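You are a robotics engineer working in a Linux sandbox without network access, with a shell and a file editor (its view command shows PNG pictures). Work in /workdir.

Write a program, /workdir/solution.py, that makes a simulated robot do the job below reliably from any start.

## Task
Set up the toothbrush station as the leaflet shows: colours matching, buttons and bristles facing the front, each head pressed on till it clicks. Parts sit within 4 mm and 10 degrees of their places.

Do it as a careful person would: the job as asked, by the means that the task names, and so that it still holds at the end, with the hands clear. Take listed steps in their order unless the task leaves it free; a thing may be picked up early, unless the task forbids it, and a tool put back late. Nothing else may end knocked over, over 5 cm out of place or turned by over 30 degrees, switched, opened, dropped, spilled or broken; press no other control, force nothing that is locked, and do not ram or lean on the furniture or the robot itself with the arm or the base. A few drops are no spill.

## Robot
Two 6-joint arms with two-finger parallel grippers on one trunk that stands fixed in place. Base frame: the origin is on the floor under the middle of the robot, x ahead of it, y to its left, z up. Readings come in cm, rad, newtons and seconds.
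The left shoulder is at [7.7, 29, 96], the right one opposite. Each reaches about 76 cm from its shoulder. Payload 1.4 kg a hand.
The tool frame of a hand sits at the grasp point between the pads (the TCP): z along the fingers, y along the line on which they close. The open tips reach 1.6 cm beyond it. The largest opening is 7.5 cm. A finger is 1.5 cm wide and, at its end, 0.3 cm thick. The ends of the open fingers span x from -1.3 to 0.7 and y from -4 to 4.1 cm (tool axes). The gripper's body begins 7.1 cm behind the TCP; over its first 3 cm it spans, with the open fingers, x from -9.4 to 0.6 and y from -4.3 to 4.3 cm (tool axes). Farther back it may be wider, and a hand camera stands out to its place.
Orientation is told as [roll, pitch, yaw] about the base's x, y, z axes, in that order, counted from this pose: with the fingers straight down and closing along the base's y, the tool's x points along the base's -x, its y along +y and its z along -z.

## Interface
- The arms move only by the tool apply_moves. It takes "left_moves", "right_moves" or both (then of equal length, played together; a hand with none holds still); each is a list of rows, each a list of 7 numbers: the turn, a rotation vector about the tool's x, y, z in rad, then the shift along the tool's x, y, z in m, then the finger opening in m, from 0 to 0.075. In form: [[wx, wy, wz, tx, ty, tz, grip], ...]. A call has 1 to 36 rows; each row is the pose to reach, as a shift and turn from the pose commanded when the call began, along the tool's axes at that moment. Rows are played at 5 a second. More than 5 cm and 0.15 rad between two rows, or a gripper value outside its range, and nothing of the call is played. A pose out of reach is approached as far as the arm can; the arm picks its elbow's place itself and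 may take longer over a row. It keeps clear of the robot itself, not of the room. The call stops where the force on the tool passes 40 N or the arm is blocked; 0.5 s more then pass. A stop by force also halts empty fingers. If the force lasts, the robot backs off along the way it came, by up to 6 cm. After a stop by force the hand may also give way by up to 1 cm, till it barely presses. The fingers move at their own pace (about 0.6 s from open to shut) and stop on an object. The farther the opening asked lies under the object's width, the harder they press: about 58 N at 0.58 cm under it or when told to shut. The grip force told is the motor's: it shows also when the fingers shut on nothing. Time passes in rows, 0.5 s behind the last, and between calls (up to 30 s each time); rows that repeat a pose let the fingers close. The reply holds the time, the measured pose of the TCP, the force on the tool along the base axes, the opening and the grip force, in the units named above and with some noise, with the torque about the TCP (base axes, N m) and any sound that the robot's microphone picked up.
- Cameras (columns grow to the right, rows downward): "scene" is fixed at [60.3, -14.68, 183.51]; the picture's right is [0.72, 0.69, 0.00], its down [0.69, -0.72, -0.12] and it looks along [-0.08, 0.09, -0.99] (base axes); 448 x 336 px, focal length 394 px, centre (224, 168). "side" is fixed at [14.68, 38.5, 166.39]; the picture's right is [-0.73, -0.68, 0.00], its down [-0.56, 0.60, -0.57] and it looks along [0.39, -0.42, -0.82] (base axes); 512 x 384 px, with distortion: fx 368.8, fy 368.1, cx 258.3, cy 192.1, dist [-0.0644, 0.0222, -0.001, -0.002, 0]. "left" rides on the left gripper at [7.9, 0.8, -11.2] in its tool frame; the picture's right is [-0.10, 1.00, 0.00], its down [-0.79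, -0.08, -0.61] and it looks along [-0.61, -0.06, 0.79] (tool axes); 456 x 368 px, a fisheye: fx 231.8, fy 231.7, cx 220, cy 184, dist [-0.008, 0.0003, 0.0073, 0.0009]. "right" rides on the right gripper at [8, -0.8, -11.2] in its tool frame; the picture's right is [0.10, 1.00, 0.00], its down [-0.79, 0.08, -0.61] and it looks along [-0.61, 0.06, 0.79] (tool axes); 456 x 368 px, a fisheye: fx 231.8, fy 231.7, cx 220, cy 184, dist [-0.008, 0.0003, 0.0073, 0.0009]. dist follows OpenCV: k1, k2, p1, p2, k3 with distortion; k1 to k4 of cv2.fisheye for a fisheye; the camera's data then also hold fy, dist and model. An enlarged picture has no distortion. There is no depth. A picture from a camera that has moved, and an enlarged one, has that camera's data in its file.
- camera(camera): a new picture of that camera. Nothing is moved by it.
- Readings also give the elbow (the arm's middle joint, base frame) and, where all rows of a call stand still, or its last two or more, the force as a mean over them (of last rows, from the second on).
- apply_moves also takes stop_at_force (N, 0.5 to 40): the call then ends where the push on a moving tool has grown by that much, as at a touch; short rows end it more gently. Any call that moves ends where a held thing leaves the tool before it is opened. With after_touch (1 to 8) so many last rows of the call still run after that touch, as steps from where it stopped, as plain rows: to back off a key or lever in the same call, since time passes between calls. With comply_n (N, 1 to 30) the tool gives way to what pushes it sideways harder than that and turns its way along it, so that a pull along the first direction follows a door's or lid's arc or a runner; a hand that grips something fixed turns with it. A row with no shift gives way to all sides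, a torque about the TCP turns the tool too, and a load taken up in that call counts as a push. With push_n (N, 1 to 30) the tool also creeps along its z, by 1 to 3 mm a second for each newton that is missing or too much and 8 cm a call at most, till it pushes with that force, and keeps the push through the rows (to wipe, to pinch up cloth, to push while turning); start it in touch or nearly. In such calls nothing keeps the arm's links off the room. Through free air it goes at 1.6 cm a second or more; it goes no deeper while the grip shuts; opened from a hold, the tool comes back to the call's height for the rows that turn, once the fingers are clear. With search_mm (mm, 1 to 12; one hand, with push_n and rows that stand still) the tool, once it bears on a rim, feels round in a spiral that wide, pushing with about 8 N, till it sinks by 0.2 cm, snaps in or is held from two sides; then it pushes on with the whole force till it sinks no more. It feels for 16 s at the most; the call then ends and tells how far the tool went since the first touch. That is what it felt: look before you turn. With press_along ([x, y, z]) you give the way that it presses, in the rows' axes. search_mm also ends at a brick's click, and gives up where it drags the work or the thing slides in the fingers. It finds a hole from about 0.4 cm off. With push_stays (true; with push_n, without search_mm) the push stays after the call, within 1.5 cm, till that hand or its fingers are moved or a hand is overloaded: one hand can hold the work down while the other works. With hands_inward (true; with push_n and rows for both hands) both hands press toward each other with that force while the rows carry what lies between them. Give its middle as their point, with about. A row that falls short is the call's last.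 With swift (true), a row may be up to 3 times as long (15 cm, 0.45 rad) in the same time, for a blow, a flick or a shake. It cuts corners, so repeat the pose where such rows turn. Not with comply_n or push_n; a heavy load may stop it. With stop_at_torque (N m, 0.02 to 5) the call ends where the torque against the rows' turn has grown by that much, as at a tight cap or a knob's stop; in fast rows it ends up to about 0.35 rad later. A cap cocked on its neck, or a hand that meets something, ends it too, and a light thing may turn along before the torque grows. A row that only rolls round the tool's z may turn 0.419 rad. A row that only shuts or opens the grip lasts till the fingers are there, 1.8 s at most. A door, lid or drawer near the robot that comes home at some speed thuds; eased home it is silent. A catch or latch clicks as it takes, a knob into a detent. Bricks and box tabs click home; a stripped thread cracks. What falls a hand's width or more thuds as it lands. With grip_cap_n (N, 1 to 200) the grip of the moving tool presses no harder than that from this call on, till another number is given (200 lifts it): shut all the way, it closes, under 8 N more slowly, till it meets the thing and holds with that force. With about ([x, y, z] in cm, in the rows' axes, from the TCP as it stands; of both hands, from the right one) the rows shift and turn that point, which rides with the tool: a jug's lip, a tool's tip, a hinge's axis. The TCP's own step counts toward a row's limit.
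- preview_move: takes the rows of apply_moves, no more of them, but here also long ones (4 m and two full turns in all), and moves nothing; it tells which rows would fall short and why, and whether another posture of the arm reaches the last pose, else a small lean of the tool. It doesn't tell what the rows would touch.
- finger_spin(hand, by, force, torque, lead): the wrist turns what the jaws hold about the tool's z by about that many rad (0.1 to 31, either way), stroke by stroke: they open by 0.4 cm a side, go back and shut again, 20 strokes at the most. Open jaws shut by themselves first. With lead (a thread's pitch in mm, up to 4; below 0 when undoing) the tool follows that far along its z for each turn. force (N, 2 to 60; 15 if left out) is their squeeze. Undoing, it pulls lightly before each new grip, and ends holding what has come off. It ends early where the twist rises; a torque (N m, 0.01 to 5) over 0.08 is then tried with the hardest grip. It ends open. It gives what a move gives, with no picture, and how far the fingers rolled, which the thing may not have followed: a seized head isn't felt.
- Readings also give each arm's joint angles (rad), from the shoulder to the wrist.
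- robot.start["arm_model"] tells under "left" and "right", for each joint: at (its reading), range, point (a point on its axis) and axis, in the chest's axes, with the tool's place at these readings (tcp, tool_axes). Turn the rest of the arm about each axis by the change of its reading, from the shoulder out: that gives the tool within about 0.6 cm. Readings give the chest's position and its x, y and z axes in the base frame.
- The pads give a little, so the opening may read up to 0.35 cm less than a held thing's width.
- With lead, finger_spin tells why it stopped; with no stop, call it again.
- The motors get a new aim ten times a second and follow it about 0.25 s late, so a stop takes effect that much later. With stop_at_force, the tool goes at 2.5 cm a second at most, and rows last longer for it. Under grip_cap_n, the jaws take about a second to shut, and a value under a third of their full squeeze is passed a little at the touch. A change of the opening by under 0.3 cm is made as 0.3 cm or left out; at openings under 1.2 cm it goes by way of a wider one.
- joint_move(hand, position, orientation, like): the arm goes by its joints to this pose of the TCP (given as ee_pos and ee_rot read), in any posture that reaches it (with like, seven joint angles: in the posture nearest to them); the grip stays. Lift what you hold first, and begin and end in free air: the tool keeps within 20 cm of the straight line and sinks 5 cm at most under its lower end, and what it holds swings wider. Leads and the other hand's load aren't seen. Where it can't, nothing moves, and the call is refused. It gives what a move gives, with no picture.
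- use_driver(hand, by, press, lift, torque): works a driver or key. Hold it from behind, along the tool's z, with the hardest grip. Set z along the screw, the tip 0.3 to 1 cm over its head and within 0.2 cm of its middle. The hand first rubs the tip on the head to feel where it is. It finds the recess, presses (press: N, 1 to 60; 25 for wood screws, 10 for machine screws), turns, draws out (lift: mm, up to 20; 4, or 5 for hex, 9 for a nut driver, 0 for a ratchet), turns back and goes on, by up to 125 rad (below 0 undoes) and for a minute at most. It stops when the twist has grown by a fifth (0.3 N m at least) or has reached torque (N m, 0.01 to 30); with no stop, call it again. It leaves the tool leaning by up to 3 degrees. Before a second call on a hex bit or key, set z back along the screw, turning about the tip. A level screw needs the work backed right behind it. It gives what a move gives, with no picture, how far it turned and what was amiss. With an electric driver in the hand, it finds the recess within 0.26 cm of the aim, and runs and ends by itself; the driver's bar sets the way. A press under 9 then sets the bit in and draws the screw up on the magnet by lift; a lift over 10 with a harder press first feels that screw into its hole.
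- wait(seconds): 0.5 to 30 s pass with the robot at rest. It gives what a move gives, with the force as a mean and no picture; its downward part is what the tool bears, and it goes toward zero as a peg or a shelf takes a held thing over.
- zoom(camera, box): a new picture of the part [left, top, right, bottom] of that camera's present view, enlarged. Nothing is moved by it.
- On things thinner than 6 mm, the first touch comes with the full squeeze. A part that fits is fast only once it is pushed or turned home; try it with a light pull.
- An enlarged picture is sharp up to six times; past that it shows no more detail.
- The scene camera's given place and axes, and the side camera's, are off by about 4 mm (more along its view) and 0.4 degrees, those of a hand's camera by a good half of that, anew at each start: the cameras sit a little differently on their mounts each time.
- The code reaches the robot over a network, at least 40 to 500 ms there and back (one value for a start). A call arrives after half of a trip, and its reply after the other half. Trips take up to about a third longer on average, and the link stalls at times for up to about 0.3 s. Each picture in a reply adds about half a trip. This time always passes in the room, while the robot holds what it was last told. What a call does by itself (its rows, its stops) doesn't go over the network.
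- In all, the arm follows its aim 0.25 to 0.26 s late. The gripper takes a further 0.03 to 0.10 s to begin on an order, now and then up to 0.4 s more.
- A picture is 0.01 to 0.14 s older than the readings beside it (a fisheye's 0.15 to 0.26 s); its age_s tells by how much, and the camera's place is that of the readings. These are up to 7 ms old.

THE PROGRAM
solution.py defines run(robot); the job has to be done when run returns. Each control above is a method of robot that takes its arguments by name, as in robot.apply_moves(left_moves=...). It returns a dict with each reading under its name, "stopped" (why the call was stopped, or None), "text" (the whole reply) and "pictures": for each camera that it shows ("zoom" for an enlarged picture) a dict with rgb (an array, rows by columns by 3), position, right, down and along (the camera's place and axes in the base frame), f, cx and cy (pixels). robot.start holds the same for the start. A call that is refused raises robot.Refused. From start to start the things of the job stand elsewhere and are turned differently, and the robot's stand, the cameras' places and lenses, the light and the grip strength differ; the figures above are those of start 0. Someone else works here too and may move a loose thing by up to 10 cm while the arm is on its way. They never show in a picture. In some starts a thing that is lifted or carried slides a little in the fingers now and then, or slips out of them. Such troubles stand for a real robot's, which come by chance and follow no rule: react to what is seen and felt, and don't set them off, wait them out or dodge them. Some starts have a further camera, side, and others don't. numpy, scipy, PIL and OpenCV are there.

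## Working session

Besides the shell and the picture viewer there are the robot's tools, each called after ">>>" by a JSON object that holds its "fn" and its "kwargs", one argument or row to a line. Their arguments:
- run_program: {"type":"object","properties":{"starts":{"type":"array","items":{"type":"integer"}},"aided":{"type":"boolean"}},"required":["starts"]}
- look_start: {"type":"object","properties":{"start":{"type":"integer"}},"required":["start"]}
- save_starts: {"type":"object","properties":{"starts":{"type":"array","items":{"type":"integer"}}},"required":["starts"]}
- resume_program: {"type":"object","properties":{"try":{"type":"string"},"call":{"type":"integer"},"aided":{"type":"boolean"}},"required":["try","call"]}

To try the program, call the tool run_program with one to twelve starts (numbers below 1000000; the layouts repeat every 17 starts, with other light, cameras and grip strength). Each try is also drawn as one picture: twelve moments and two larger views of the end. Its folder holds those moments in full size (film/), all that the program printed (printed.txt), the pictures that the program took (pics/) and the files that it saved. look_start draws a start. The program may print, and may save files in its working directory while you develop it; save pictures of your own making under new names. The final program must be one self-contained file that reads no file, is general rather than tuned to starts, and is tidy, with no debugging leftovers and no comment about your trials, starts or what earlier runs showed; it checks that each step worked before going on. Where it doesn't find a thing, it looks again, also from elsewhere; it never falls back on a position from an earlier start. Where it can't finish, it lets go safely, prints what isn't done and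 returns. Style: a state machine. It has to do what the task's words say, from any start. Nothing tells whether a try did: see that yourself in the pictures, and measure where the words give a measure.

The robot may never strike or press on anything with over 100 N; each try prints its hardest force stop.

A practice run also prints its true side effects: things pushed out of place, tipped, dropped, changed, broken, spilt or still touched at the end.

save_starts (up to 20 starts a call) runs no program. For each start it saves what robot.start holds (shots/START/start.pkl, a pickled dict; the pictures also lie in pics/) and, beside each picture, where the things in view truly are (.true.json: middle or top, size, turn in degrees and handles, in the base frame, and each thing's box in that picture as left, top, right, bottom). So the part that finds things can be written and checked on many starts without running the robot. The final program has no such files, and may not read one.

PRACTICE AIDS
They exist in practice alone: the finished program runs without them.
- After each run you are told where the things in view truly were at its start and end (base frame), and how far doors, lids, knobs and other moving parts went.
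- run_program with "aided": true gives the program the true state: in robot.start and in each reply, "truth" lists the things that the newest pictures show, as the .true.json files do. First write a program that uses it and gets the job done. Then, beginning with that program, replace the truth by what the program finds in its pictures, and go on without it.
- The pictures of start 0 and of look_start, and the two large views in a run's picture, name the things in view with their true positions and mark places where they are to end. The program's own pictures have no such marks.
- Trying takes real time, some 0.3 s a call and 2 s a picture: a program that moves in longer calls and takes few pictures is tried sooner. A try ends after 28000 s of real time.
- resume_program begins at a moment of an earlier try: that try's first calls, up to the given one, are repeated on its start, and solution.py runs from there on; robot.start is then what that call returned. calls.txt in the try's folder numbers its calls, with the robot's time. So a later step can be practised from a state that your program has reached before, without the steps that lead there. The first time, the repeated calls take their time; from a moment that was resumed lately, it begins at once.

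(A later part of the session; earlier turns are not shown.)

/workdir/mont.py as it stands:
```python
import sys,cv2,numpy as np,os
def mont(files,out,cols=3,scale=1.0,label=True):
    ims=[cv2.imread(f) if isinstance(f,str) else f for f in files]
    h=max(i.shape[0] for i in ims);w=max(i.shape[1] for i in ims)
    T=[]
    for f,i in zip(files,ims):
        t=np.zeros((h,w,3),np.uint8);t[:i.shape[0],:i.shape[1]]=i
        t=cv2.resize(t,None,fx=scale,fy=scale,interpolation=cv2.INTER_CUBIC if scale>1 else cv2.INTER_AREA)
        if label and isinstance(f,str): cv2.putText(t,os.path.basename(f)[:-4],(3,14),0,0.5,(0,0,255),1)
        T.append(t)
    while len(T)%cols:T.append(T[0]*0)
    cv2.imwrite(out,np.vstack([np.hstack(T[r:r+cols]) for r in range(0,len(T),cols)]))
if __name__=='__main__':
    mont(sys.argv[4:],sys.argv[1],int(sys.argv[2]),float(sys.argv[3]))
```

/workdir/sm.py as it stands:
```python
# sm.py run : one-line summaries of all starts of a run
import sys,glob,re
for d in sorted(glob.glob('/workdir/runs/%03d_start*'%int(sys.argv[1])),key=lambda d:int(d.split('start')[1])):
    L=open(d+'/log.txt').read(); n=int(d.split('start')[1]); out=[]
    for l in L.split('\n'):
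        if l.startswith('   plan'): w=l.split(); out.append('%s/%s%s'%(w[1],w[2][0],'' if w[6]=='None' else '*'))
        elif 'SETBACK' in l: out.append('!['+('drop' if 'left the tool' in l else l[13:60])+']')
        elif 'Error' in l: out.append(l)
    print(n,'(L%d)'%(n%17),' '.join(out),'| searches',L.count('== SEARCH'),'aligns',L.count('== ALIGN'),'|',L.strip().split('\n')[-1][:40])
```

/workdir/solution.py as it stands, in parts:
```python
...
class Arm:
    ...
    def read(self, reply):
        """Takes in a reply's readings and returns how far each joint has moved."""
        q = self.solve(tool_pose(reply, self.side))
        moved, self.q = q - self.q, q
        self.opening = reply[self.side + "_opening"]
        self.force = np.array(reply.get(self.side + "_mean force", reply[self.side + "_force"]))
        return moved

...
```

>>> {"fn": "run_program", "kwargs": {
  "starts": [131,132,133,134,135,136,137,138,139,140,141,142],
  "aided": true
}}

```text
start 131: the program ran to its end; ended at 1573 s after 850 calls; force stops 0; side effects: none; picture: runs/038_start131/film.png
truly, at the start (base frame, cm): toothbrush handle middle [48.0, 31.4, 77.0], turned -90.0 degrees; name ring middle [42.0, -14.5, 76.5], turned -90.0 degrees; toothbrush handle middle [48.0, 25.2, 77.0], turned -90.0 degrees; name ring middle [54.0, -14.5, 76.5], turned -90.0 degrees; toothbrush handle middle [48.0, 37.6, 77.0], turned -90.0 degrees; name ring middle [48.0, -14.5, 76.5], turned -90.0 degrees; sand timer middle [33.0, -11.8, 75.1], turned -91.0 degrees; rinsing beaker middle [66.2, -17.2, 76.7], turned -91.0 degrees; brush head middle [53.8, -21.0, 78.9], turned -80.0 degrees; brush head middle [47.8, -21.0, 78.9], turned -98.0 degrees; brush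 head middle [41.8, -21.0, 78.9], turned -86.0 degrees; toothbrush station middle [47.0, 4.0, 76.7], turned -90.0 degrees; toothbrush board middle [48.0, 4.0, 75.4], turned -90.0 degrees
truly, at the end (base frame, cm): toothbrush handle middle [47.6, 14.6, 84.3], turned -90.0 degrees; name ring middle [47.6, 14.6, 90.1], turned -45.0 degrees; toothbrush handle middle [47.7, 9.3, 84.3], turned -90.0 degrees; name ring middle [47.7, 9.2, 90.1], turned -71.0 degrees; toothbrush handle middle [47.7, 4.1, 84.3], turned -92.0 degrees; name ring middle [47.7, 4.0, 90.1], turned -43.0 degrees; sand timer middle [47.7, -0.5, 80.5], turned -106.0 degrees; rinsing beaker middle [47.7, -5.9, 80.6], turned -49.0 degrees; brush head middle [47.5, 4.1, 94.2], turned -91.0 degrees; brush head middle [47.5, 9.3, 94.2], turned -90.0 degrees; brush head middle [47.4, 14.6, 94.2], turned -91.0 degrees; bathroom door middle [0.0, 71.9, 99.9], turned to 0.0 degrees (shut 0.0, open 100.0)
truly, parts that move: bathroom door turns from 0 (shut) to 100 (open) degrees: 0 at the start, 0 to 0 on the way, 0 at the end
Setback: stopped in row 14 (left hand): the held thing left the tool; the commanded pose is now the measured one
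Setback: stopped in row 7 (left hand): the held thing left the tool; the commanded pose is now the measured one
The station is set up.

start 132: the program ran to its end; ended at 1081 s after 672 calls; force stops 0; side effects: none; picture: runs/038_start132/film.png
truly, at the start (base frame, cm): toothbrush handle middle [43.0, 36.4, 77.0], turned -90.0 degrees; name ring middle [37.0, -9.5, 76.5], turned -90.0 degrees; toothbrush handle middle [43.0, 30.2, 77.0], turned -90.0 degrees; name ring middle [49.0, -9.5, 76.5], turned -90.0 degrees; toothbrush handle middle [43.0, 42.6, 77.0], turned -90.0 degrees; name ring middle [43.0, -9.5, 76.5], turned -90.0 degrees; sand timer middle [45.1, -25.7, 79.5], turned -46.0 degrees; rinsing beaker middle [34.0, -22.2, 79.6], turned -36.0 degrees; brush head middle [48.8, -16.0, 78.9], turned -80.0 degrees; brush head middle [42.8, -16.0, 78.9], turned -98.0 degrees; brush head middle [36.8, -16.0, 78.9], turned -86.0 degrees; toothbrush station middle [42.0, 9.0, 76.7], turned -90.0 degrees; toothbrush board middle [43.0, 9.0, 75.4], turned -90.0 degrees; toothbrush leaflet middle [67.1, 20.6, 87.3], turned -95.0 degrees
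truly, at the end (base frame, cm): toothbrush handle middle [42.7, 19.5, 84.3], turned -90.0 degrees; name ring middle [42.7, 19.5, 90.1], turned -97.0 degrees; toothbrush handle middle [42.6, 14.3, 84.3], turned -90.0 degrees; name ring middle [42.6, 14.3, 90.1], turned -154.0 degrees; toothbrush handle middle [42.7, 9.1, 84.3], turned -90.0 degrees; name ring middle [42.7, 9.1, 90.1], turned -63.0 degrees; sand timer middle [42.6, 4.6, 80.5], turned 59.0 degrees; rinsing beaker middle [42.6, -1.1, 80.6], turned 51.0 degrees; brush head middle [42.5, 9.1, 94.2], turned -91.0 degrees; brush head middle [42.4, 14.3, 94.2], turned -89.0 degrees; brush head middle [42.4, 19.5, 94.2], turned -89.0 degrees
Setback: stopped in row 8 (right hand): the held thing left the tool; the commanded pose is now the measured one
Setback: stopped in row 5 (right hand): the held thing left the tool; the commanded pose is now the measured one
The station is set up.

start 133: the program ran to its end; ended at 1125 s after 664 calls; force stops 0; side effects: none; picture: runs/038_start133/film.png
truly, at the start (base frame, cm): toothbrush handle middle [48.0, 31.4, 77.0], turned -90.0 degrees; name ring middle [42.0, -14.5, 76.5], turned -90.0 degrees; toothbrush handle middle [48.0, 25.2, 77.0], turned -90.0 degrees; name ring middle [54.0, -14.5, 76.5], turned -90.0 degrees; toothbrush handle middle [48.0, 37.6, 77.0], turned -90.0 degrees; name ring middle [48.0, -14.5, 76.5], turned -90.0 degrees; sand timer middle [55.5, -30.6, 79.5], turned 45.0 degrees; rinsing beaker middle [46.8, -31.1, 79.6], turned -179.0 degrees; brush head middle [53.8, -21.0, 78.9], turned -80.0 degrees; brush head middle [47.8, -21.0, 78.9], turned -98.0 degrees; brush head middle [41.8, -21.0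, 78.9], turned -86.0 degrees; toothbrush station middle [47.0, 4.0, 76.7], turned -90.0 degrees; toothbrush board middle [48.0, 4.0, 75.4], turned -90.0 degrees
truly, at the end (base frame, cm): toothbrush handle middle [47.6, 14.5, 84.3], turned -90.0 degrees; name ring middle [47.6, 14.5, 90.1], turned -45.0 degrees; toothbrush handle middle [47.6, 9.2, 84.3], turned -89.0 degrees; name ring middle [47.6, 9.2, 90.1], turned -83.0 degrees; toothbrush handle middle [47.6, 4.0, 84.3], turned -91.0 degrees; name ring middle [47.6, 4.0, 90.1], turned -85.0 degrees; sand timer middle [47.6, -0.5, 80.5], turned 173.0 degrees; rinsing beaker middle [47.6, -6.0, 80.6], turned -137.0 degrees; brush head middle [47.4, 9.3, 94.2], turned -92.0 degrees; brush head middle [47.4, 4.1, 94.2], turned -93.0 degrees; brush head middle [47.4, 14.5, 94.2], turned -93.0 degrees; bathroom door middle [0.0, 71.9, 99.9], turned to 0.0 degrees (shut 0.0, open 100.0)
truly, parts that move: bathroom door turns from 0 (shut) to 100 (open) degrees: 0 at the start, 0 to 0 on the way, 0 at the end
The station is set up.

start 134: the program ran to its end; ended at 1593 s after 880 calls; force stops 0; side effects: none; picture: runs/038_start134/film.png
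truly, at the start (base frame, cm): toothbrush handle middle [53.0, 26.4, 77.0], turned -90.0 degrees; name ring middle [47.0, -19.5, 76.5], turned -90.0 degrees; toothbrush handle middle [53.0, 20.2, 77.0], turned -90.0 degrees; name ring middle [59.0, -19.5, 76.5], turned -90.0 degrees; toothbrush handle middle [53.0, 32.6, 77.0], turned -90.0 degrees; name ring middle [53.0, -19.5, 76.5], turned -90.0 degrees; sand timer middle [49.2, -30.7, 79.5], turned -98.0 degrees; rinsing beaker middle [40.1, -34.1, 78.4], turned 12.0 degrees; brush head middle [58.8, -26.0, 78.9], turned -80.0 degrees; brush head middle [52.8, -26.0, 78.9], turned -98.0 degrees; brush head middle [46.8, -26.0, 78.9], turned -86.0 degrees; toothbrush station middle [52.0, -1.0, 76.7], turned -90.0 degrees; toothbrush board middle [53.0, -1.0, 75.4], turned -90.0 degrees
truly, at the end (base frame, cm): toothbrush handle middle [52.6, 9.5, 84.3], turned -92.0 degrees; name ring middle [52.6, 9.5, 90.1], turned -56.0 degrees; toothbrush handle middle [52.7, 4.2, 84.3], turned -90.0 degrees; name ring middle [52.6, 4.3, 90.1], turned -69.0 degrees; toothbrush handle middle [52.7, -0.9, 84.3], turned -90.0 degrees; name ring middle [52.7, -0.8, 90.1], turned -18.0 degrees; sand timer middle [52.7, -5.5, 80.5], turned -14.0 degrees; rinsing beaker middle [52.7, -11.0, 80.6], turned 42.0 degrees; brush head middle [52.5, -0.9, 94.2], turned -90.0 degrees; brush head middle [52.4, 4.2, 94.2], turned -91.0 degrees; brush head middle [52.4, 9.5, 94.2], turned -89.0 degrees; bathroom door middle [5.0, 66.9, 99.9], turned to 0.0 degrees (shut 0.0, open 100.0)
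truly, parts that move: bathroom door turns from 0 (shut) to 100 (open) degrees: 0 at the start, 0 to 0 on the way, 0 at the end
Setback: stopped in row 6 (left hand): the held thing left the tool; the commanded pose is now the measured one
The station is set up.

start 135: the program ran to its end; ended at 1005 s after 640 calls; force stops 0; side effects: none; picture: runs/038_start135/film.png
truly, at the start (base frame, cm): toothbrush handle middle [48.0, 26.4, 77.0], turned -90.0 degrees; name ring middle [42.0, -19.5, 76.5], turned -90.0 degrees; toothbrush handle middle [48.0, 20.2, 77.0], turned -90.0 degrees; name ring middle [54.0, -19.5, 76.5], turned -90.0 degrees; toothbrush handle middle [48.0, 32.6, 77.0], turned -90.0 degrees; name ring middle [48.0, -19.5, 76.5], turned -90.0 degrees; sand timer middle [56.4, -30.2, 79.5], turned 16.0 degrees; rinsing beaker middle [34.9, -30.0, 78.4], turned 74.0 degrees; brush head middle [53.8, -26.0, 78.9], turned -80.0 degrees; brush head middle [47.8, -26.0, 78.9], turned -98.0 degrees; brush head middle [41.8, -26.0, 78.9], turned -86.0 degrees; bathroom door middle [0.0, 66.9, 99.9], turned to 0.0 degrees (shut 0.0, open 100.0)
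truly, at the end (base frame, cm): toothbrush handle middle [47.6, 9.5, 84.3], turned -89.0 degrees; name ring middle [47.6, 9.5, 90.1], turned -68.0 degrees; toothbrush handle middle [47.7, 4.3, 84.3], turned -91.0 degrees; name ring middle [47.7, 4.2, 90.1], turned -48.0 degrees; toothbrush handle middle [47.6, -1.0, 84.3], turned -90.0 degrees; name ring middle [47.7, -1.0, 90.1], turned -44.0 degrees; sand timer middle [47.6, -5.4, 80.5], turned 117.0 degrees; rinsing beaker middle [47.7, -11.0, 80.6], turned -142.0 degrees; brush head middle [47.5, 4.2, 94.2], turned -89.0 degrees; brush head middle [47.4, -1.0, 94.2], turned -89.0 degrees; brush head middle [47.4, 9.5, 94.2], turned -90.0 degrees; bathroom door middle [0.0, 66.9, 99.9], turned to 0.0 degrees (shut 0.0, open 100.0)
truly, parts that move: bathroom door turns from 0 (shut) to 100 (open) degrees: 0 at the start, 0 to 0 on the way, 0 at the end
The station is set up.

start 136: the program ran to its end; ended at 1486 s after 870 calls; force stops 0; side effects: none; picture: runs/038_start136/film.png
truly, at the start (base frame, cm): toothbrush handle middle [53.0, 26.4, 77.0], turned -90.0 degrees; name ring middle [47.0, -19.5, 76.5], turned -90.0 degrees; toothbrush handle middle [53.0, 20.2, 77.0], turned -90.0 degrees; name ring middle [59.0, -19.5, 76.5], turned -90.0 degrees; toothbrush handle middle [53.0, 32.6, 77.0], turned -90.0 degrees; name ring middle [53.0, -19.5, 76.5], turned -90.0 degrees; sand timer middle [64.8, -32.9, 78.3], turned -176.0 degrees; rinsing beaker middle [49.3, -31.9, 79.6], turned -19.0 degrees; brush head middle [58.8, -26.0, 78.9], turned -80.0 degrees; brush head middle [52.8, -26.0, 78.9], turned -98.0 degrees; brush head middle [46.8, -26.0, 78.9],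 turned -86.0 degrees; toothbrush station middle [52.0, -1.0, 76.7], turned -90.0 degrees; toothbrush board middle [53.0, -1.0, 75.4], turned -90.0 degrees
truly, at the end (base frame, cm): toothbrush handle middle [52.6, 9.4, 84.3], turned -91.0 degrees; name ring middle [52.6, 9.4, 90.1], turned -47.0 degrees; toothbrush handle middle [52.7, 4.2, 84.3], turned -89.0 degrees; name ring middle [52.7, 4.3, 90.1], turned -66.0 degrees; toothbrush handle middle [52.7, -1.0, 84.3], turned -90.0 degrees; name ring middle [52.7, -1.0, 90.1], turned 56.0 degrees; sand timer middle [52.7, -5.5, 80.5], turned -100.0 degrees; rinsing beaker middle [52.7, -11.0, 80.6], turned 5.0 degrees; brush head middle [52.4, -0.9, 94.2], turned -92.0 degrees; brush head middle [52.5, 4.3, 94.2], turned -93.0 degrees; brush head middle [52.4, 9.4, 94.2], turned -93.0 degrees; bathroom door middle [5.0, 66.9, 99.9], turned to 0.0 degrees (shut 0.0, open 100.0)
truly, parts that move: bathroom door turns from 0 (shut) to 100 (open) degrees: 0 at the start, 0 to 0 on the way, 0 at the end
Setback: stopped in row 7 (left hand): the held thing left the tool; the commanded pose is now the measured one
The station is set up.

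start 137: the program ran to its end; ended at 1592 s after 971 calls; force stops 0; side effects: none; picture: runs/038_start137/film.png
truly, at the start (base frame, cm): toothbrush handle middle [48.0, 36.4, 77.0], turned -90.0 degrees; name ring middle [42.0, -9.5, 76.5], turned -90.0 degrees; toothbrush handle middle [48.0, 30.2, 77.0], turned -90.0 degrees; name ring middle [54.0, -9.5, 76.5], turned -90.0 degrees; toothbrush handle middle [48.0, 42.6, 77.0], turned -90.0 degrees; name ring middle [48.0, -9.5, 76.5], turned -90.0 degrees; sand timer middle [35.4, -26.5, 78.3], turned 125.0 degrees; rinsing beaker middle [65.9, -30.4, 76.7], turned 87.0 degrees; brush head middle [53.8, -16.0, 78.9], turned -80.0 degrees; brush head middle [47.8, -16.0, 78.9], turned -98.0 degrees; brush head middle [41.8, -16.0, 78.9], turned -86.0 degrees; toothbrush station middle [47.0, 9.0, 76.7], turned -90.0 degrees; toothbrush board middle [48.0, 9.0, 75.4], turned -90.0 degrees
truly, at the end (base frame, cm): toothbrush handle middle [47.6, 19.5, 84.3], turned -92.0 degrees; name ring middle [47.6, 19.5, 90.1], turned -125.0 degrees; toothbrush handle middle [47.7, 14.3, 84.3], turned -88.0 degrees; name ring middle [47.7, 14.3, 90.1], turned -47.0 degrees; toothbrush handle middle [47.7, 9.1, 84.3], turned -89.0 degrees; name ring middle [47.7, 9.1, 90.1], turned -130.0 degrees; sand timer middle [47.6, 4.5, 80.5], turned -85.0 degrees; rinsing beaker middle [47.7, -0.9, 80.6], turned -170.0 degrees; brush head middle [47.4, 19.5, 94.2], turned -90.0 degrees; brush head middle [47.5, 9.1, 94.2], turned -91.0 degrees; brush head middle [47.5, 14.3, 94.2], turned -90.0 degrees
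Setback: stopped in row 10 (left hand): the held thing left the tool; the commanded pose is now the measured one
Setback: stopped in row 10 (left hand): the held thing left the tool; the commanded pose is now the measured one
The station is set up.

start 138: the program ran to its end; ended at 1506 s after 787 calls; force stops 0; side effects: none; picture: runs/038_start138/film.png
truly, at the start (base frame, cm): toothbrush handle middle [48.0, 36.4, 77.0], turned -90.0 degrees; name ring middle [42.0, -9.5, 76.5], turned -90.0 degrees; toothbrush handle middle [48.0, 30.2, 77.0], turned -90.0 degrees; name ring middle [54.0, -9.5, 76.5], turned -90.0 degrees; toothbrush handle middle [48.0, 42.6, 77.0], turned -90.0 degrees; name ring middle [48.0, -9.5, 76.5], turned -90.0 degrees; sand timer middle [62.6, -9.9, 75.1], turned 91.0 degrees; rinsing beaker middle [46.9, -24.1, 79.6], turned 69.0 degrees; brush head middle [53.8, -16.0, 78.9], turned -80.0 degrees; brush head middle [47.8, -16.0, 78.9], turned -98.0 degrees; brush head middle [41.8, -16.0, 78.9], turned -86.0 degrees; toothbrush station middle [47.0, 9.0, 76.7], turned -90.0 degrees; toothbrush board middle [48.0, 9.0, 75.4], turned -90.0 degrees
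truly, at the end (base frame, cm): toothbrush handle middle [47.6, 19.4, 84.3], turned -92.0 degrees; name ring middle [47.6, 19.4, 90.1], turned -75.0 degrees; toothbrush handle middle [47.6, 14.2, 84.3], turned -92.0 degrees; name ring middle [47.5, 14.3, 90.1], turned -140.0 degrees; toothbrush handle middle [47.7, 9.1, 84.3], turned -90.0 degrees; name ring middle [47.7, 9.2, 90.1], turned -125.0 degrees; sand timer middle [47.6, 4.5, 80.5], turned -142.0 degrees; rinsing beaker middle [47.7, -1.0, 80.6], turned 179.0 degrees; brush head middle [47.4, 14.2, 94.2], turned -91.0 degrees; brush head middle [47.5, 9.1, 94.2], turned -90.0 degrees; brush head middle [47.4, 19.4, 94.2], turned -87.0 degrees; bathroom door middle [0.0, 76.9, 99.9], turned to 0.0 degrees (shut 0.0, open 100.0)
truly, parts that move: bathroom door turns from 0 (shut) to 100 (open) degrees: 0 at the start, 0 to 0 on the way, 0 at the end
Setback: the timer is not where it was
Setback: the timer is not where it was
The station is set up.

start 139: the program ran to its end; ended at 984 s after 627 calls; force stops 0; side effects: none; picture: runs/038_start139/film.png
truly, at the start (base frame, cm): toothbrush handle middle [43.0, 41.4, 77.0], turned -90.0 degrees; name ring middle [37.0, -4.5, 76.5], turned -90.0 degrees; toothbrush handle middle [43.0, 35.2, 77.0], turned -90.0 degrees; name ring middle [49.0, -4.5, 76.5], turned -90.0 degrees; toothbrush handle middle [43.0, 47.6, 77.0], turned -90.0 degrees; name ring middle [43.0, -4.5, 76.5], turned -90.0 degrees; sand timer middle [45.8, -17.1, 79.5], turned 89.0 degrees; rinsing beaker middle [29.4, -19.1, 78.4], turned -91.0 degrees; brush head middle [48.8, -11.0, 78.9], turned -80.0 degrees; brush head middle [42.8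, -11.0, 78.9], turned -98.0 degrees; brush head middle [36.8, -11.0, 78.9], turned -86.0 degrees; toothbrush station middle [42.0, 14.0, 76.7], turned -90.0 degrees; toothbrush board middle [43.0, 14.0, 75.4], turned -90.0 degrees
truly, at the end (base frame, cm): toothbrush handle middle [42.6, 24.5, 84.3], turned -91.0 degrees; name ring middle [42.6, 24.4, 90.1], turned -153.0 degrees; toothbrush handle middle [42.6, 19.2, 84.3], turned -91.0 degrees; name ring middle [42.6, 19.2, 90.1], turned -156.0 degrees; toothbrush handle middle [42.7, 14.1, 84.3], turned -90.0 degrees; name ring middle [42.7, 14.1, 90.1], turned -86.0 degrees; sand timer middle [42.7, 9.5, 80.5], turned -151.0 degrees; rinsing beaker middle [42.6, 4.1, 80.6], turned -144.0 degrees; brush head middle [42.5, 14.1, 94.2], turned -91.0 degrees; brush head middle [42.4, 24.5, 94.2], turned -88.0 degrees; brush head middle [42.4, 19.2, 94.2], turned -88.0 degrees; toothbrush station middle [42.0, 14.0, 76.7], turned -90.0 degrees; toothbrush board middle [43.0, 14.0, 75.4], turned -90.0 degrees
The station is set up.

start 140: the program ran to its end; ended at 1429 s after 801 calls; force stops 0; side effects: none; picture: runs/038_start140/film.png
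truly, at the start (base frame, cm): toothbrush handle middle [53.0, 26.4, 77.0], turned -90.0 degrees; name ring middle [47.0, -19.5, 76.5], turned -90.0 degrees; toothbrush handle middle [53.0, 20.2, 77.0], turned -90.0 degrees; name ring middle [59.0, -19.5, 76.5], turned -90.0 degrees; toothbrush handle middle [53.0, 32.6, 77.0], turned -90.0 degrees; name ring middle [53.0, -19.5, 76.5], turned -90.0 degrees; sand timer middle [68.0, -27.9, 75.1], turned 89.0 degrees; rinsing beaker middle [38.8, -26.3, 78.4], turned 46.0 degrees; brush head middle [58.8, -26.0, 78.9], turned -80.0 degrees; brush head middle [52.8, -26.0, 78.9], turned -98.0 degrees; brush head middle [46.8, -26.0, 78.9], turned -86.0 degrees; toothbrush station middle [52.0, -1.0, 76.7], turned -90.0 degrees; toothbrush board middle [53.0, -1.0, 75.4], turned -90.0 degrees
truly, at the end (base frame, cm): toothbrush handle middle [52.6, 9.4, 84.3], turned -93.0 degrees; name ring middle [52.6, 9.4, 90.1], turned -41.0 degrees; toothbrush handle middle [52.6, 4.2, 84.3], turned -89.0 degrees; name ring middle [52.6, 4.2, 90.1], turned -54.0 degrees; toothbrush handle middle [52.6, -0.9, 84.3], turned -90.0 degrees; name ring middle [52.7, -0.9, 90.1], turned -22.0 degrees; sand timer middle [52.5, -5.5, 80.5], turned 74.0 degrees; rinsing beaker middle [52.7, -11.0, 80.6], turned -161.0 degrees; brush head middle [52.4, -0.9, 94.2], turned -90.0 degrees; brush head middle [52.4, 4.2, 94.2], turned -88.0 degrees; brush head middle [52.4, 9.4, 94.2], turned -86.0 degrees; bathroom door middle [5.0, 66.9, 99.9], turned to 0.0 degrees (shut 0.0, open 100.0)
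truly, parts that move: bathroom door turns from 0 (shut) to 100 (open) degrees: 0 at the start, 0 to 0 on the way, 0 at the end
Setback: the timer is not where it was
The station is set up.

start 141: the program ran to its end; ended at 1357 s after 699 calls; force stops 0; side effects: none; picture: runs/038_start141/film.png
truly, at the start (base frame, cm): toothbrush handle middle [43.0, 36.4, 77.0], turned -90.0 degrees; name ring middle [37.0, -9.5, 76.5], turned -90.0 degrees; toothbrush handle middle [43.0, 30.2, 77.0], turned -90.0 degrees; name ring middle [49.0, -9.5, 76.5], turned -90.0 degrees; toothbrush handle middle [43.0, 42.6, 77.0], turned -90.0 degrees; name ring middle [43.0, -9.5, 76.5], turned -90.0 degrees; sand timer middle [29.3, -24.0, 78.3], turned 11.0 degrees; rinsing beaker middle [36.8, -23.9, 79.6], turned 150.0 degrees; brush head middle [48.8, -16.0, 78.9], turned -80.0 degrees; brush head middle [42.8, -16.0, 78.9], turned -98.0 degrees; brush head middle [36.8, -16.0, 78.9], turned -86.0 degrees; toothbrush station middle [42.0, 9.0, 76.7], turned -90.0 degrees; toothbrush board middle [43.0, 9.0, 75.4], turned -90.0 degrees; toothbrush leaflet middle [69.9, 21.3, 87.3], turned -80.0 degrees
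truly, at the end (base frame, cm): toothbrush handle middle [42.7, 19.5, 84.3], turned -90.0 degrees; name ring middle [42.7, 19.5, 90.1], turned -10.0 degrees; toothbrush handle middle [42.7, 14.3, 84.3], turned -90.0 degrees; name ring middle [42.6, 14.3, 90.1], turned -47.0 degrees; toothbrush handle middle [42.7, 9.1, 84.3], turned -90.0 degrees; name ring middle [42.7, 9.1, 90.1], turned -148.0 degrees; sand timer middle [42.7, 4.5, 80.5], turned 147.0 degrees; rinsing beaker middle [42.7, -1.0, 80.6], turned -175.0 degrees; brush head middle [42.5, 9.1, 94.2], turned -92.0 degrees; brush head middle [42.5, 14.3, 94.2], turned -91.0 degrees; brush head middle [42.5, 19.5, 94.2], turned -89.0 degrees; toothbrush station middle [42.1, 9.0, 76.7], turned -90.0 degrees
Setback: stopped in row 6 (right hand): the held thing left the tool; the commanded pose is now the measured one
The station is set up.

start 142: the program ran to its end; ended at 1440 s after 860 calls; force stops 0; side effects: none; picture: runs/038_start142/film.png
truly, at the start (base frame, cm): toothbrush handle middle [43.0, 36.4, 77.0], turned -90.0 degrees; name ring middle [37.0, -9.5, 76.5], turned -90.0 degrees; toothbrush handle middle [43.0, 30.2, 77.0], turned -90.0 degrees; name ring middle [49.0, -9.5, 76.5], turned -90.0 degrees; toothbrush handle middle [43.0, 42.6, 77.0], turned -90.0 degrees; name ring middle [43.0, -9.5, 76.5], turned -90.0 degrees; sand timer middle [41.5, -24.4, 79.5], turned -146.0 degrees; rinsing beaker middle [59.9, -13.0, 78.4], turned -173.0 degrees; brush head middle [48.8, -16.0, 78.9], turned -80.0 degrees; brush head middle [42.8, -16.0, 78.9], turned -98.0 degrees; brush head middle [36.8, -16.0, 78.9], turned -86.0 degrees; toothbrush station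 middle [42.0, 9.0, 76.7], turned -90.0 degrees; toothbrush board middle [43.0, 9.0, 75.4], turned -90.0 degrees
truly, at the end (base frame, cm): toothbrush handle middle [42.7, 19.5, 84.3], turned -88.0 degrees; name ring middle [42.7, 19.5, 90.1], turned -76.0 degrees; toothbrush handle middle [42.6, 14.3, 84.3], turned -89.0 degrees; name ring middle [42.6, 14.3, 90.1], turned -149.0 degrees; toothbrush handle middle [42.7, 9.1, 84.3], turned -90.0 degrees; name ring middle [42.6, 9.1, 90.1], turned -137.0 degrees; sand timer middle [42.6, 4.6, 80.5], turned 17.0 degrees; rinsing beaker middle [42.6, -0.9, 80.6], turned -85.0 degrees; brush head middle [42.4, 14.3, 94.2], turned -88.0 degrees; brush head middle [42.4, 9.1, 94.2], turned -91.0 degrees; brush head middle [42.5, 19.5, 94.2], turned -92.0 degrees
Setback: stopped in row 8 (left hand): the held thing left the tool; the commanded pose is now the measured one
Setback: stopped in row 5 (left hand): the held thing left the tool; the commanded pose is now the measured one
Setback: stopped in row 7 (left hand): the held thing left the tool; the commanded pose is now the measured one
Setback: stopped in row 8 (right hand): the held thing left the tool; the commanded pose is now the measured one
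The station is set up.
```

```bash
cd /workdir; python3 sm.py 38 | cut -c1-420; grep -c "stop_at_force': 18" runs/038_*/log.txt | tr '\n' ' '
```

```text
131 (L12) pH/l tH/l ![drop] tH/l* ![drop] tH/l* tH/l yH/l ring-t/l ring-y/r ring-p/r head-t/l head-p/r head-y/r timer/r* timer/r beaker/r* beaker/r | searches 20 aligns 12 | real 1534.2625691890717 cpu 261.89829961
132 (L13) pH/l tH/l yH/l ring-t/l ring-y/l ring-p/l head-t/l head-p/l head-y/l timer/r beaker/r ![drop] ![drop] beaker/l | searches 13 aligns 12 | real 1228.465449333191 cpu 176.399506425
133 (L14) pH/l tH/l yH/l ring-t/l ring-y/r ring-p/r head-t/l head-y/r head-p/r timer/r beaker/r | searches 11 aligns 11 | real 1244.9971771240234 cpu 171.30032208
134 (L15) pH/l* ![drop] pH/l* pH/l pH/l tH/l* tH/l yH/l* yH/l ring-t/l ring-y/r ring-p/r head-t/l head-p/r head-y/r timer/r beaker/r | searches 16 aligns 14 | real 1569.055014848709 cpu 254.997122937
135 (L16) pH/l tH/l yH/l ring-t/r ring-y/r ring-p/r head-t/l head-y/r head-p/r timer/r beaker/r | searches 11 aligns 11 | real 1183.5138823986053 cpu 176.42285358
136 (L0) pH/l* pH/l tH/l* ![drop] tH/l* tH/l yH/l ring-t/l ring-y/r ring-y/l ring-p/r head-t/r head-p/r head-y/r timer/r beaker/r | searches 16 aligns 14 | real 1493.4654424190521 cpu 222.54029489
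137 (L1) pH/l tH/l yH/l ![drop] yH/l* yH/r yH/r yH/r ring-t/l ring-y/l ![drop] ring-y/l ring-p/l head-p/l head-y/l head-t/l timer/r beaker/r* beaker/r | searches 17 aligns 15 | real 1674.3014936447144 cpu 311.45790192
138 (L2) pH/l* pH/l tH/l* tH/l yH/l ring-t/l ring-y/l ring-p/l head-t/l head-y/r head-p/l timer/r* ![the timer is not where it was] timer/r* timer/l ![the timer is not where it was] timer/l beaker/r | searches 16 aligns 11 | real 1422.5000777244568 cpu 211.95621130
139 (L3) pH/l tH/l yH/l ring-t/l ring-y/l ring-p/l head-p/l head-t/l head-y/l timer/r beaker/l | searches 11 aligns 11 | real 1183.232626914978 cpu 176.155465855
140 (L4) pH/l* pH/l tH/l* tH/l yH/l* yH/l ring-t/r ring-y/r ring-p/r head-t/r head-p/r tH/l head-y/r timer/r* ![the timer is not where it was] timer/r* timer/r beaker/r | searches 16 aligns 12 | real 1403.1627855300903 cpu 213.15115226
141 (L5) pH/l tH/l yH/l ring-t/l ring-y/l ring-p/l head-t/l head-p/l head-y/r timer/l beaker/r ![drop] beaker/r | searches 13 aligns 12 | real 1331.1542310714722 cpu 180.46561792
142 (L6) pH/l ![drop] pH/l* ![drop] pH/l* ![drop] pH/l* pH/l tH/l yH/l ring-t/l ring-y/l ring-p/l head-t/l head-y/r ![drop] head-y/l head-p/r timer/r beaker/r* beaker/r | searches 23 aligns 11 | real 1502.082956314087 cpu 258.233235509
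runs/038_start131/log.txt:16 runs/038_start132/log.txt:12 runs/038_start133/log.txt:11 runs/038_start134/log.txt:16 runs/038_start135/log.txt:11 runs/038_start136/log.txt:15 runs/038_start137/log.txt:17 runs/038_start138/log.txt:14 runs/038_start139/log.txt:11 runs/038_start140/log.txt:16 runs/038_start141/log.txt:12 runs/038_start142/log.txt:17 
```

```bash
cd /workdir && ls && cat build.py && python3 build.py && wc -l solution.py && awk 'length > 120' solution.py | wc -l && diff -r src tmp/src_038 && echo same
```

```text
a1.py
a1b.py
a2.py
a3.py
a4.py
a5.py
a6.py
a7.py
a8.py
al.py
bi.py
bt.py
bt2.py
bt3.py
bu.py
bu2.py
build.py
c1.py
c2.py
c3.py
cov.py
cr.py
dev.py
ds.py
dstat.py
dstat2.py
e.py
e_cal.py
e_zoom.py
ed.py
el.py
endv.py
f1.py
fl.py
fq.py
g1.py
g2.py
g3.py
g4.py
h1.py
h2.py
h3.py
h4.py
h5.py
hy.py
hy2.py
hy3.py
hy4.py
hy5.py
k1.py
k2.py
k3.py
kin.py
ld.py
lg.sh
lib.py
log.txt
mem.py
mkexp.py
mkres.py
mont.py
offline.py
pics
pl1.py
pl10.py
pl2.py
pl3.py
pl4.py
pl5.py
pl6.py
pl7.py
pl8.py
pl9.py
r1.py
rect.py
replay.py
runs
seq.py
shots
slid.py
slides.py
sm.py
sn.py
solution.py
src
start0
sv.py
sv2.py
sv3.py
t1.py
t2.py
t3.py
t4.py
tmp
tt.py
v0.py
x1.py
x2.py
x3.py
x4.py
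x5.py
xdrop.py
xlib.py
xres.py
xspin.py
yw.py
yw2.py
yw3.py
z1.py
import sys,glob
files=sorted(glob.glob('/workdir/src/p*.py'))+sys.argv[1:]
open('/workdir/solution.py','w').write(''.join(open(f).read().rstrip('\n')+'\n\n' for f in files).rstrip('\n')+'\n')
2713 solution.py
0
same
```

```bash
cd /workdir; cat endv.py
```

```text
# endv.py run : the program's last pictures (final review) of each start
import sys,glob,cv2,numpy as np
from mont import mont
ds=sorted(glob.glob('runs/%03d_start*'%int(sys.argv[1])),key=lambda d:int(d.split('start')[1]))
for k in range(0,len(ds),6):
    rows=[]
    for d in ds[k:k+6]:
        fs=sorted(glob.glob(d+'/pics/*_zoom.png'),key=lambda f:int(f.split('/')[-1].split('_')[0]))
        pick=[fs[i] for i in (-16,-13,-10,-7,-4,-1)]
        ims=[cv2.resize(cv2.imread(f),(250,250),interpolation=cv2.INTER_AREA) for f in pick]
        r=np.hstack(ims); r=np.uint8(np.clip((r/255.)**0.7*255,0,255)); cv2.putText(r,d.split('start')[1],(3,20),0,0.7,(0,0,255),2); rows.append(r)
    cv2.imwrite('tmp/end%d.png'%(k//6),np.vstack(rows))
```

```bash
cd /workdir && cat > tmp/unused.py <<'EOF'
import ast,re,collections
s=open('/workdir/solution.py').read()
t=ast.parse(s)
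defs=[]
for n in ast.walk(t):
    if isinstance(n,(ast.FunctionDef,ast.ClassDef)): defs.append(n.name)
for n in t.body:
    if isinstance(n,ast.Assign):
        for x in n.targets:
            for y in ast.walk(x):
                if isinstance(y,ast.Name): defs.append(y.id)
    if isinstance(n,(ast.Import,ast.ImportFrom)):
        for a in n.names: defs.append((a.asname or a.name).split('.')[0])
for d in sorted(set(defs)):
    if len(re.findall(r'\b'+re.escape(d)+r'\b',s))<2 and not d.startswith('__'): print('unused',d)
# unused locals
for f in ast.walk(t):
    if isinstance(f,ast.FunctionDef):
        st=collections.Counter(); ld=collections.Counter()
        for n in ast.walk(f):
            if isinstance(n,ast.Name): (st if isinstance(n.ctx,ast.Store) else ld)[n.id]+=1
        for k in st:
            if not ld[k] and k!='_': print('unused local',f.name,k)
        for a in f.args.args:
            if not ld[a.arg] and a.arg not in('self','_'): print('unused arg',f.name,a.arg)
# attrs
st=collections.Counter(); ld=collections.Counter()
for n in ast.walk(t):
    if isinstance(n,ast.Attribute): (st if isinstance(n.ctx,ast.Store) else ld)[n.attr]+=1
print([k for k in st if not ld[k]])
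EOF
python3 tmp/unused.py; grep -n -i -E "trial|start [0-9]|earlier run|debug|truth|open\(|pickle|imwrite|TODO" solution.py | head; grep -n "print(" solution.py
```

```text
unused align
unused carry
unused fetch
unused finish
unused insert
unused plan
unused press
unused recover
unused release
unused review
unused survey
[]
2377:                print("Setback:", setback)
2382:        print("Not done: " + ", ".join(left) if left else "The station is set up.")
```

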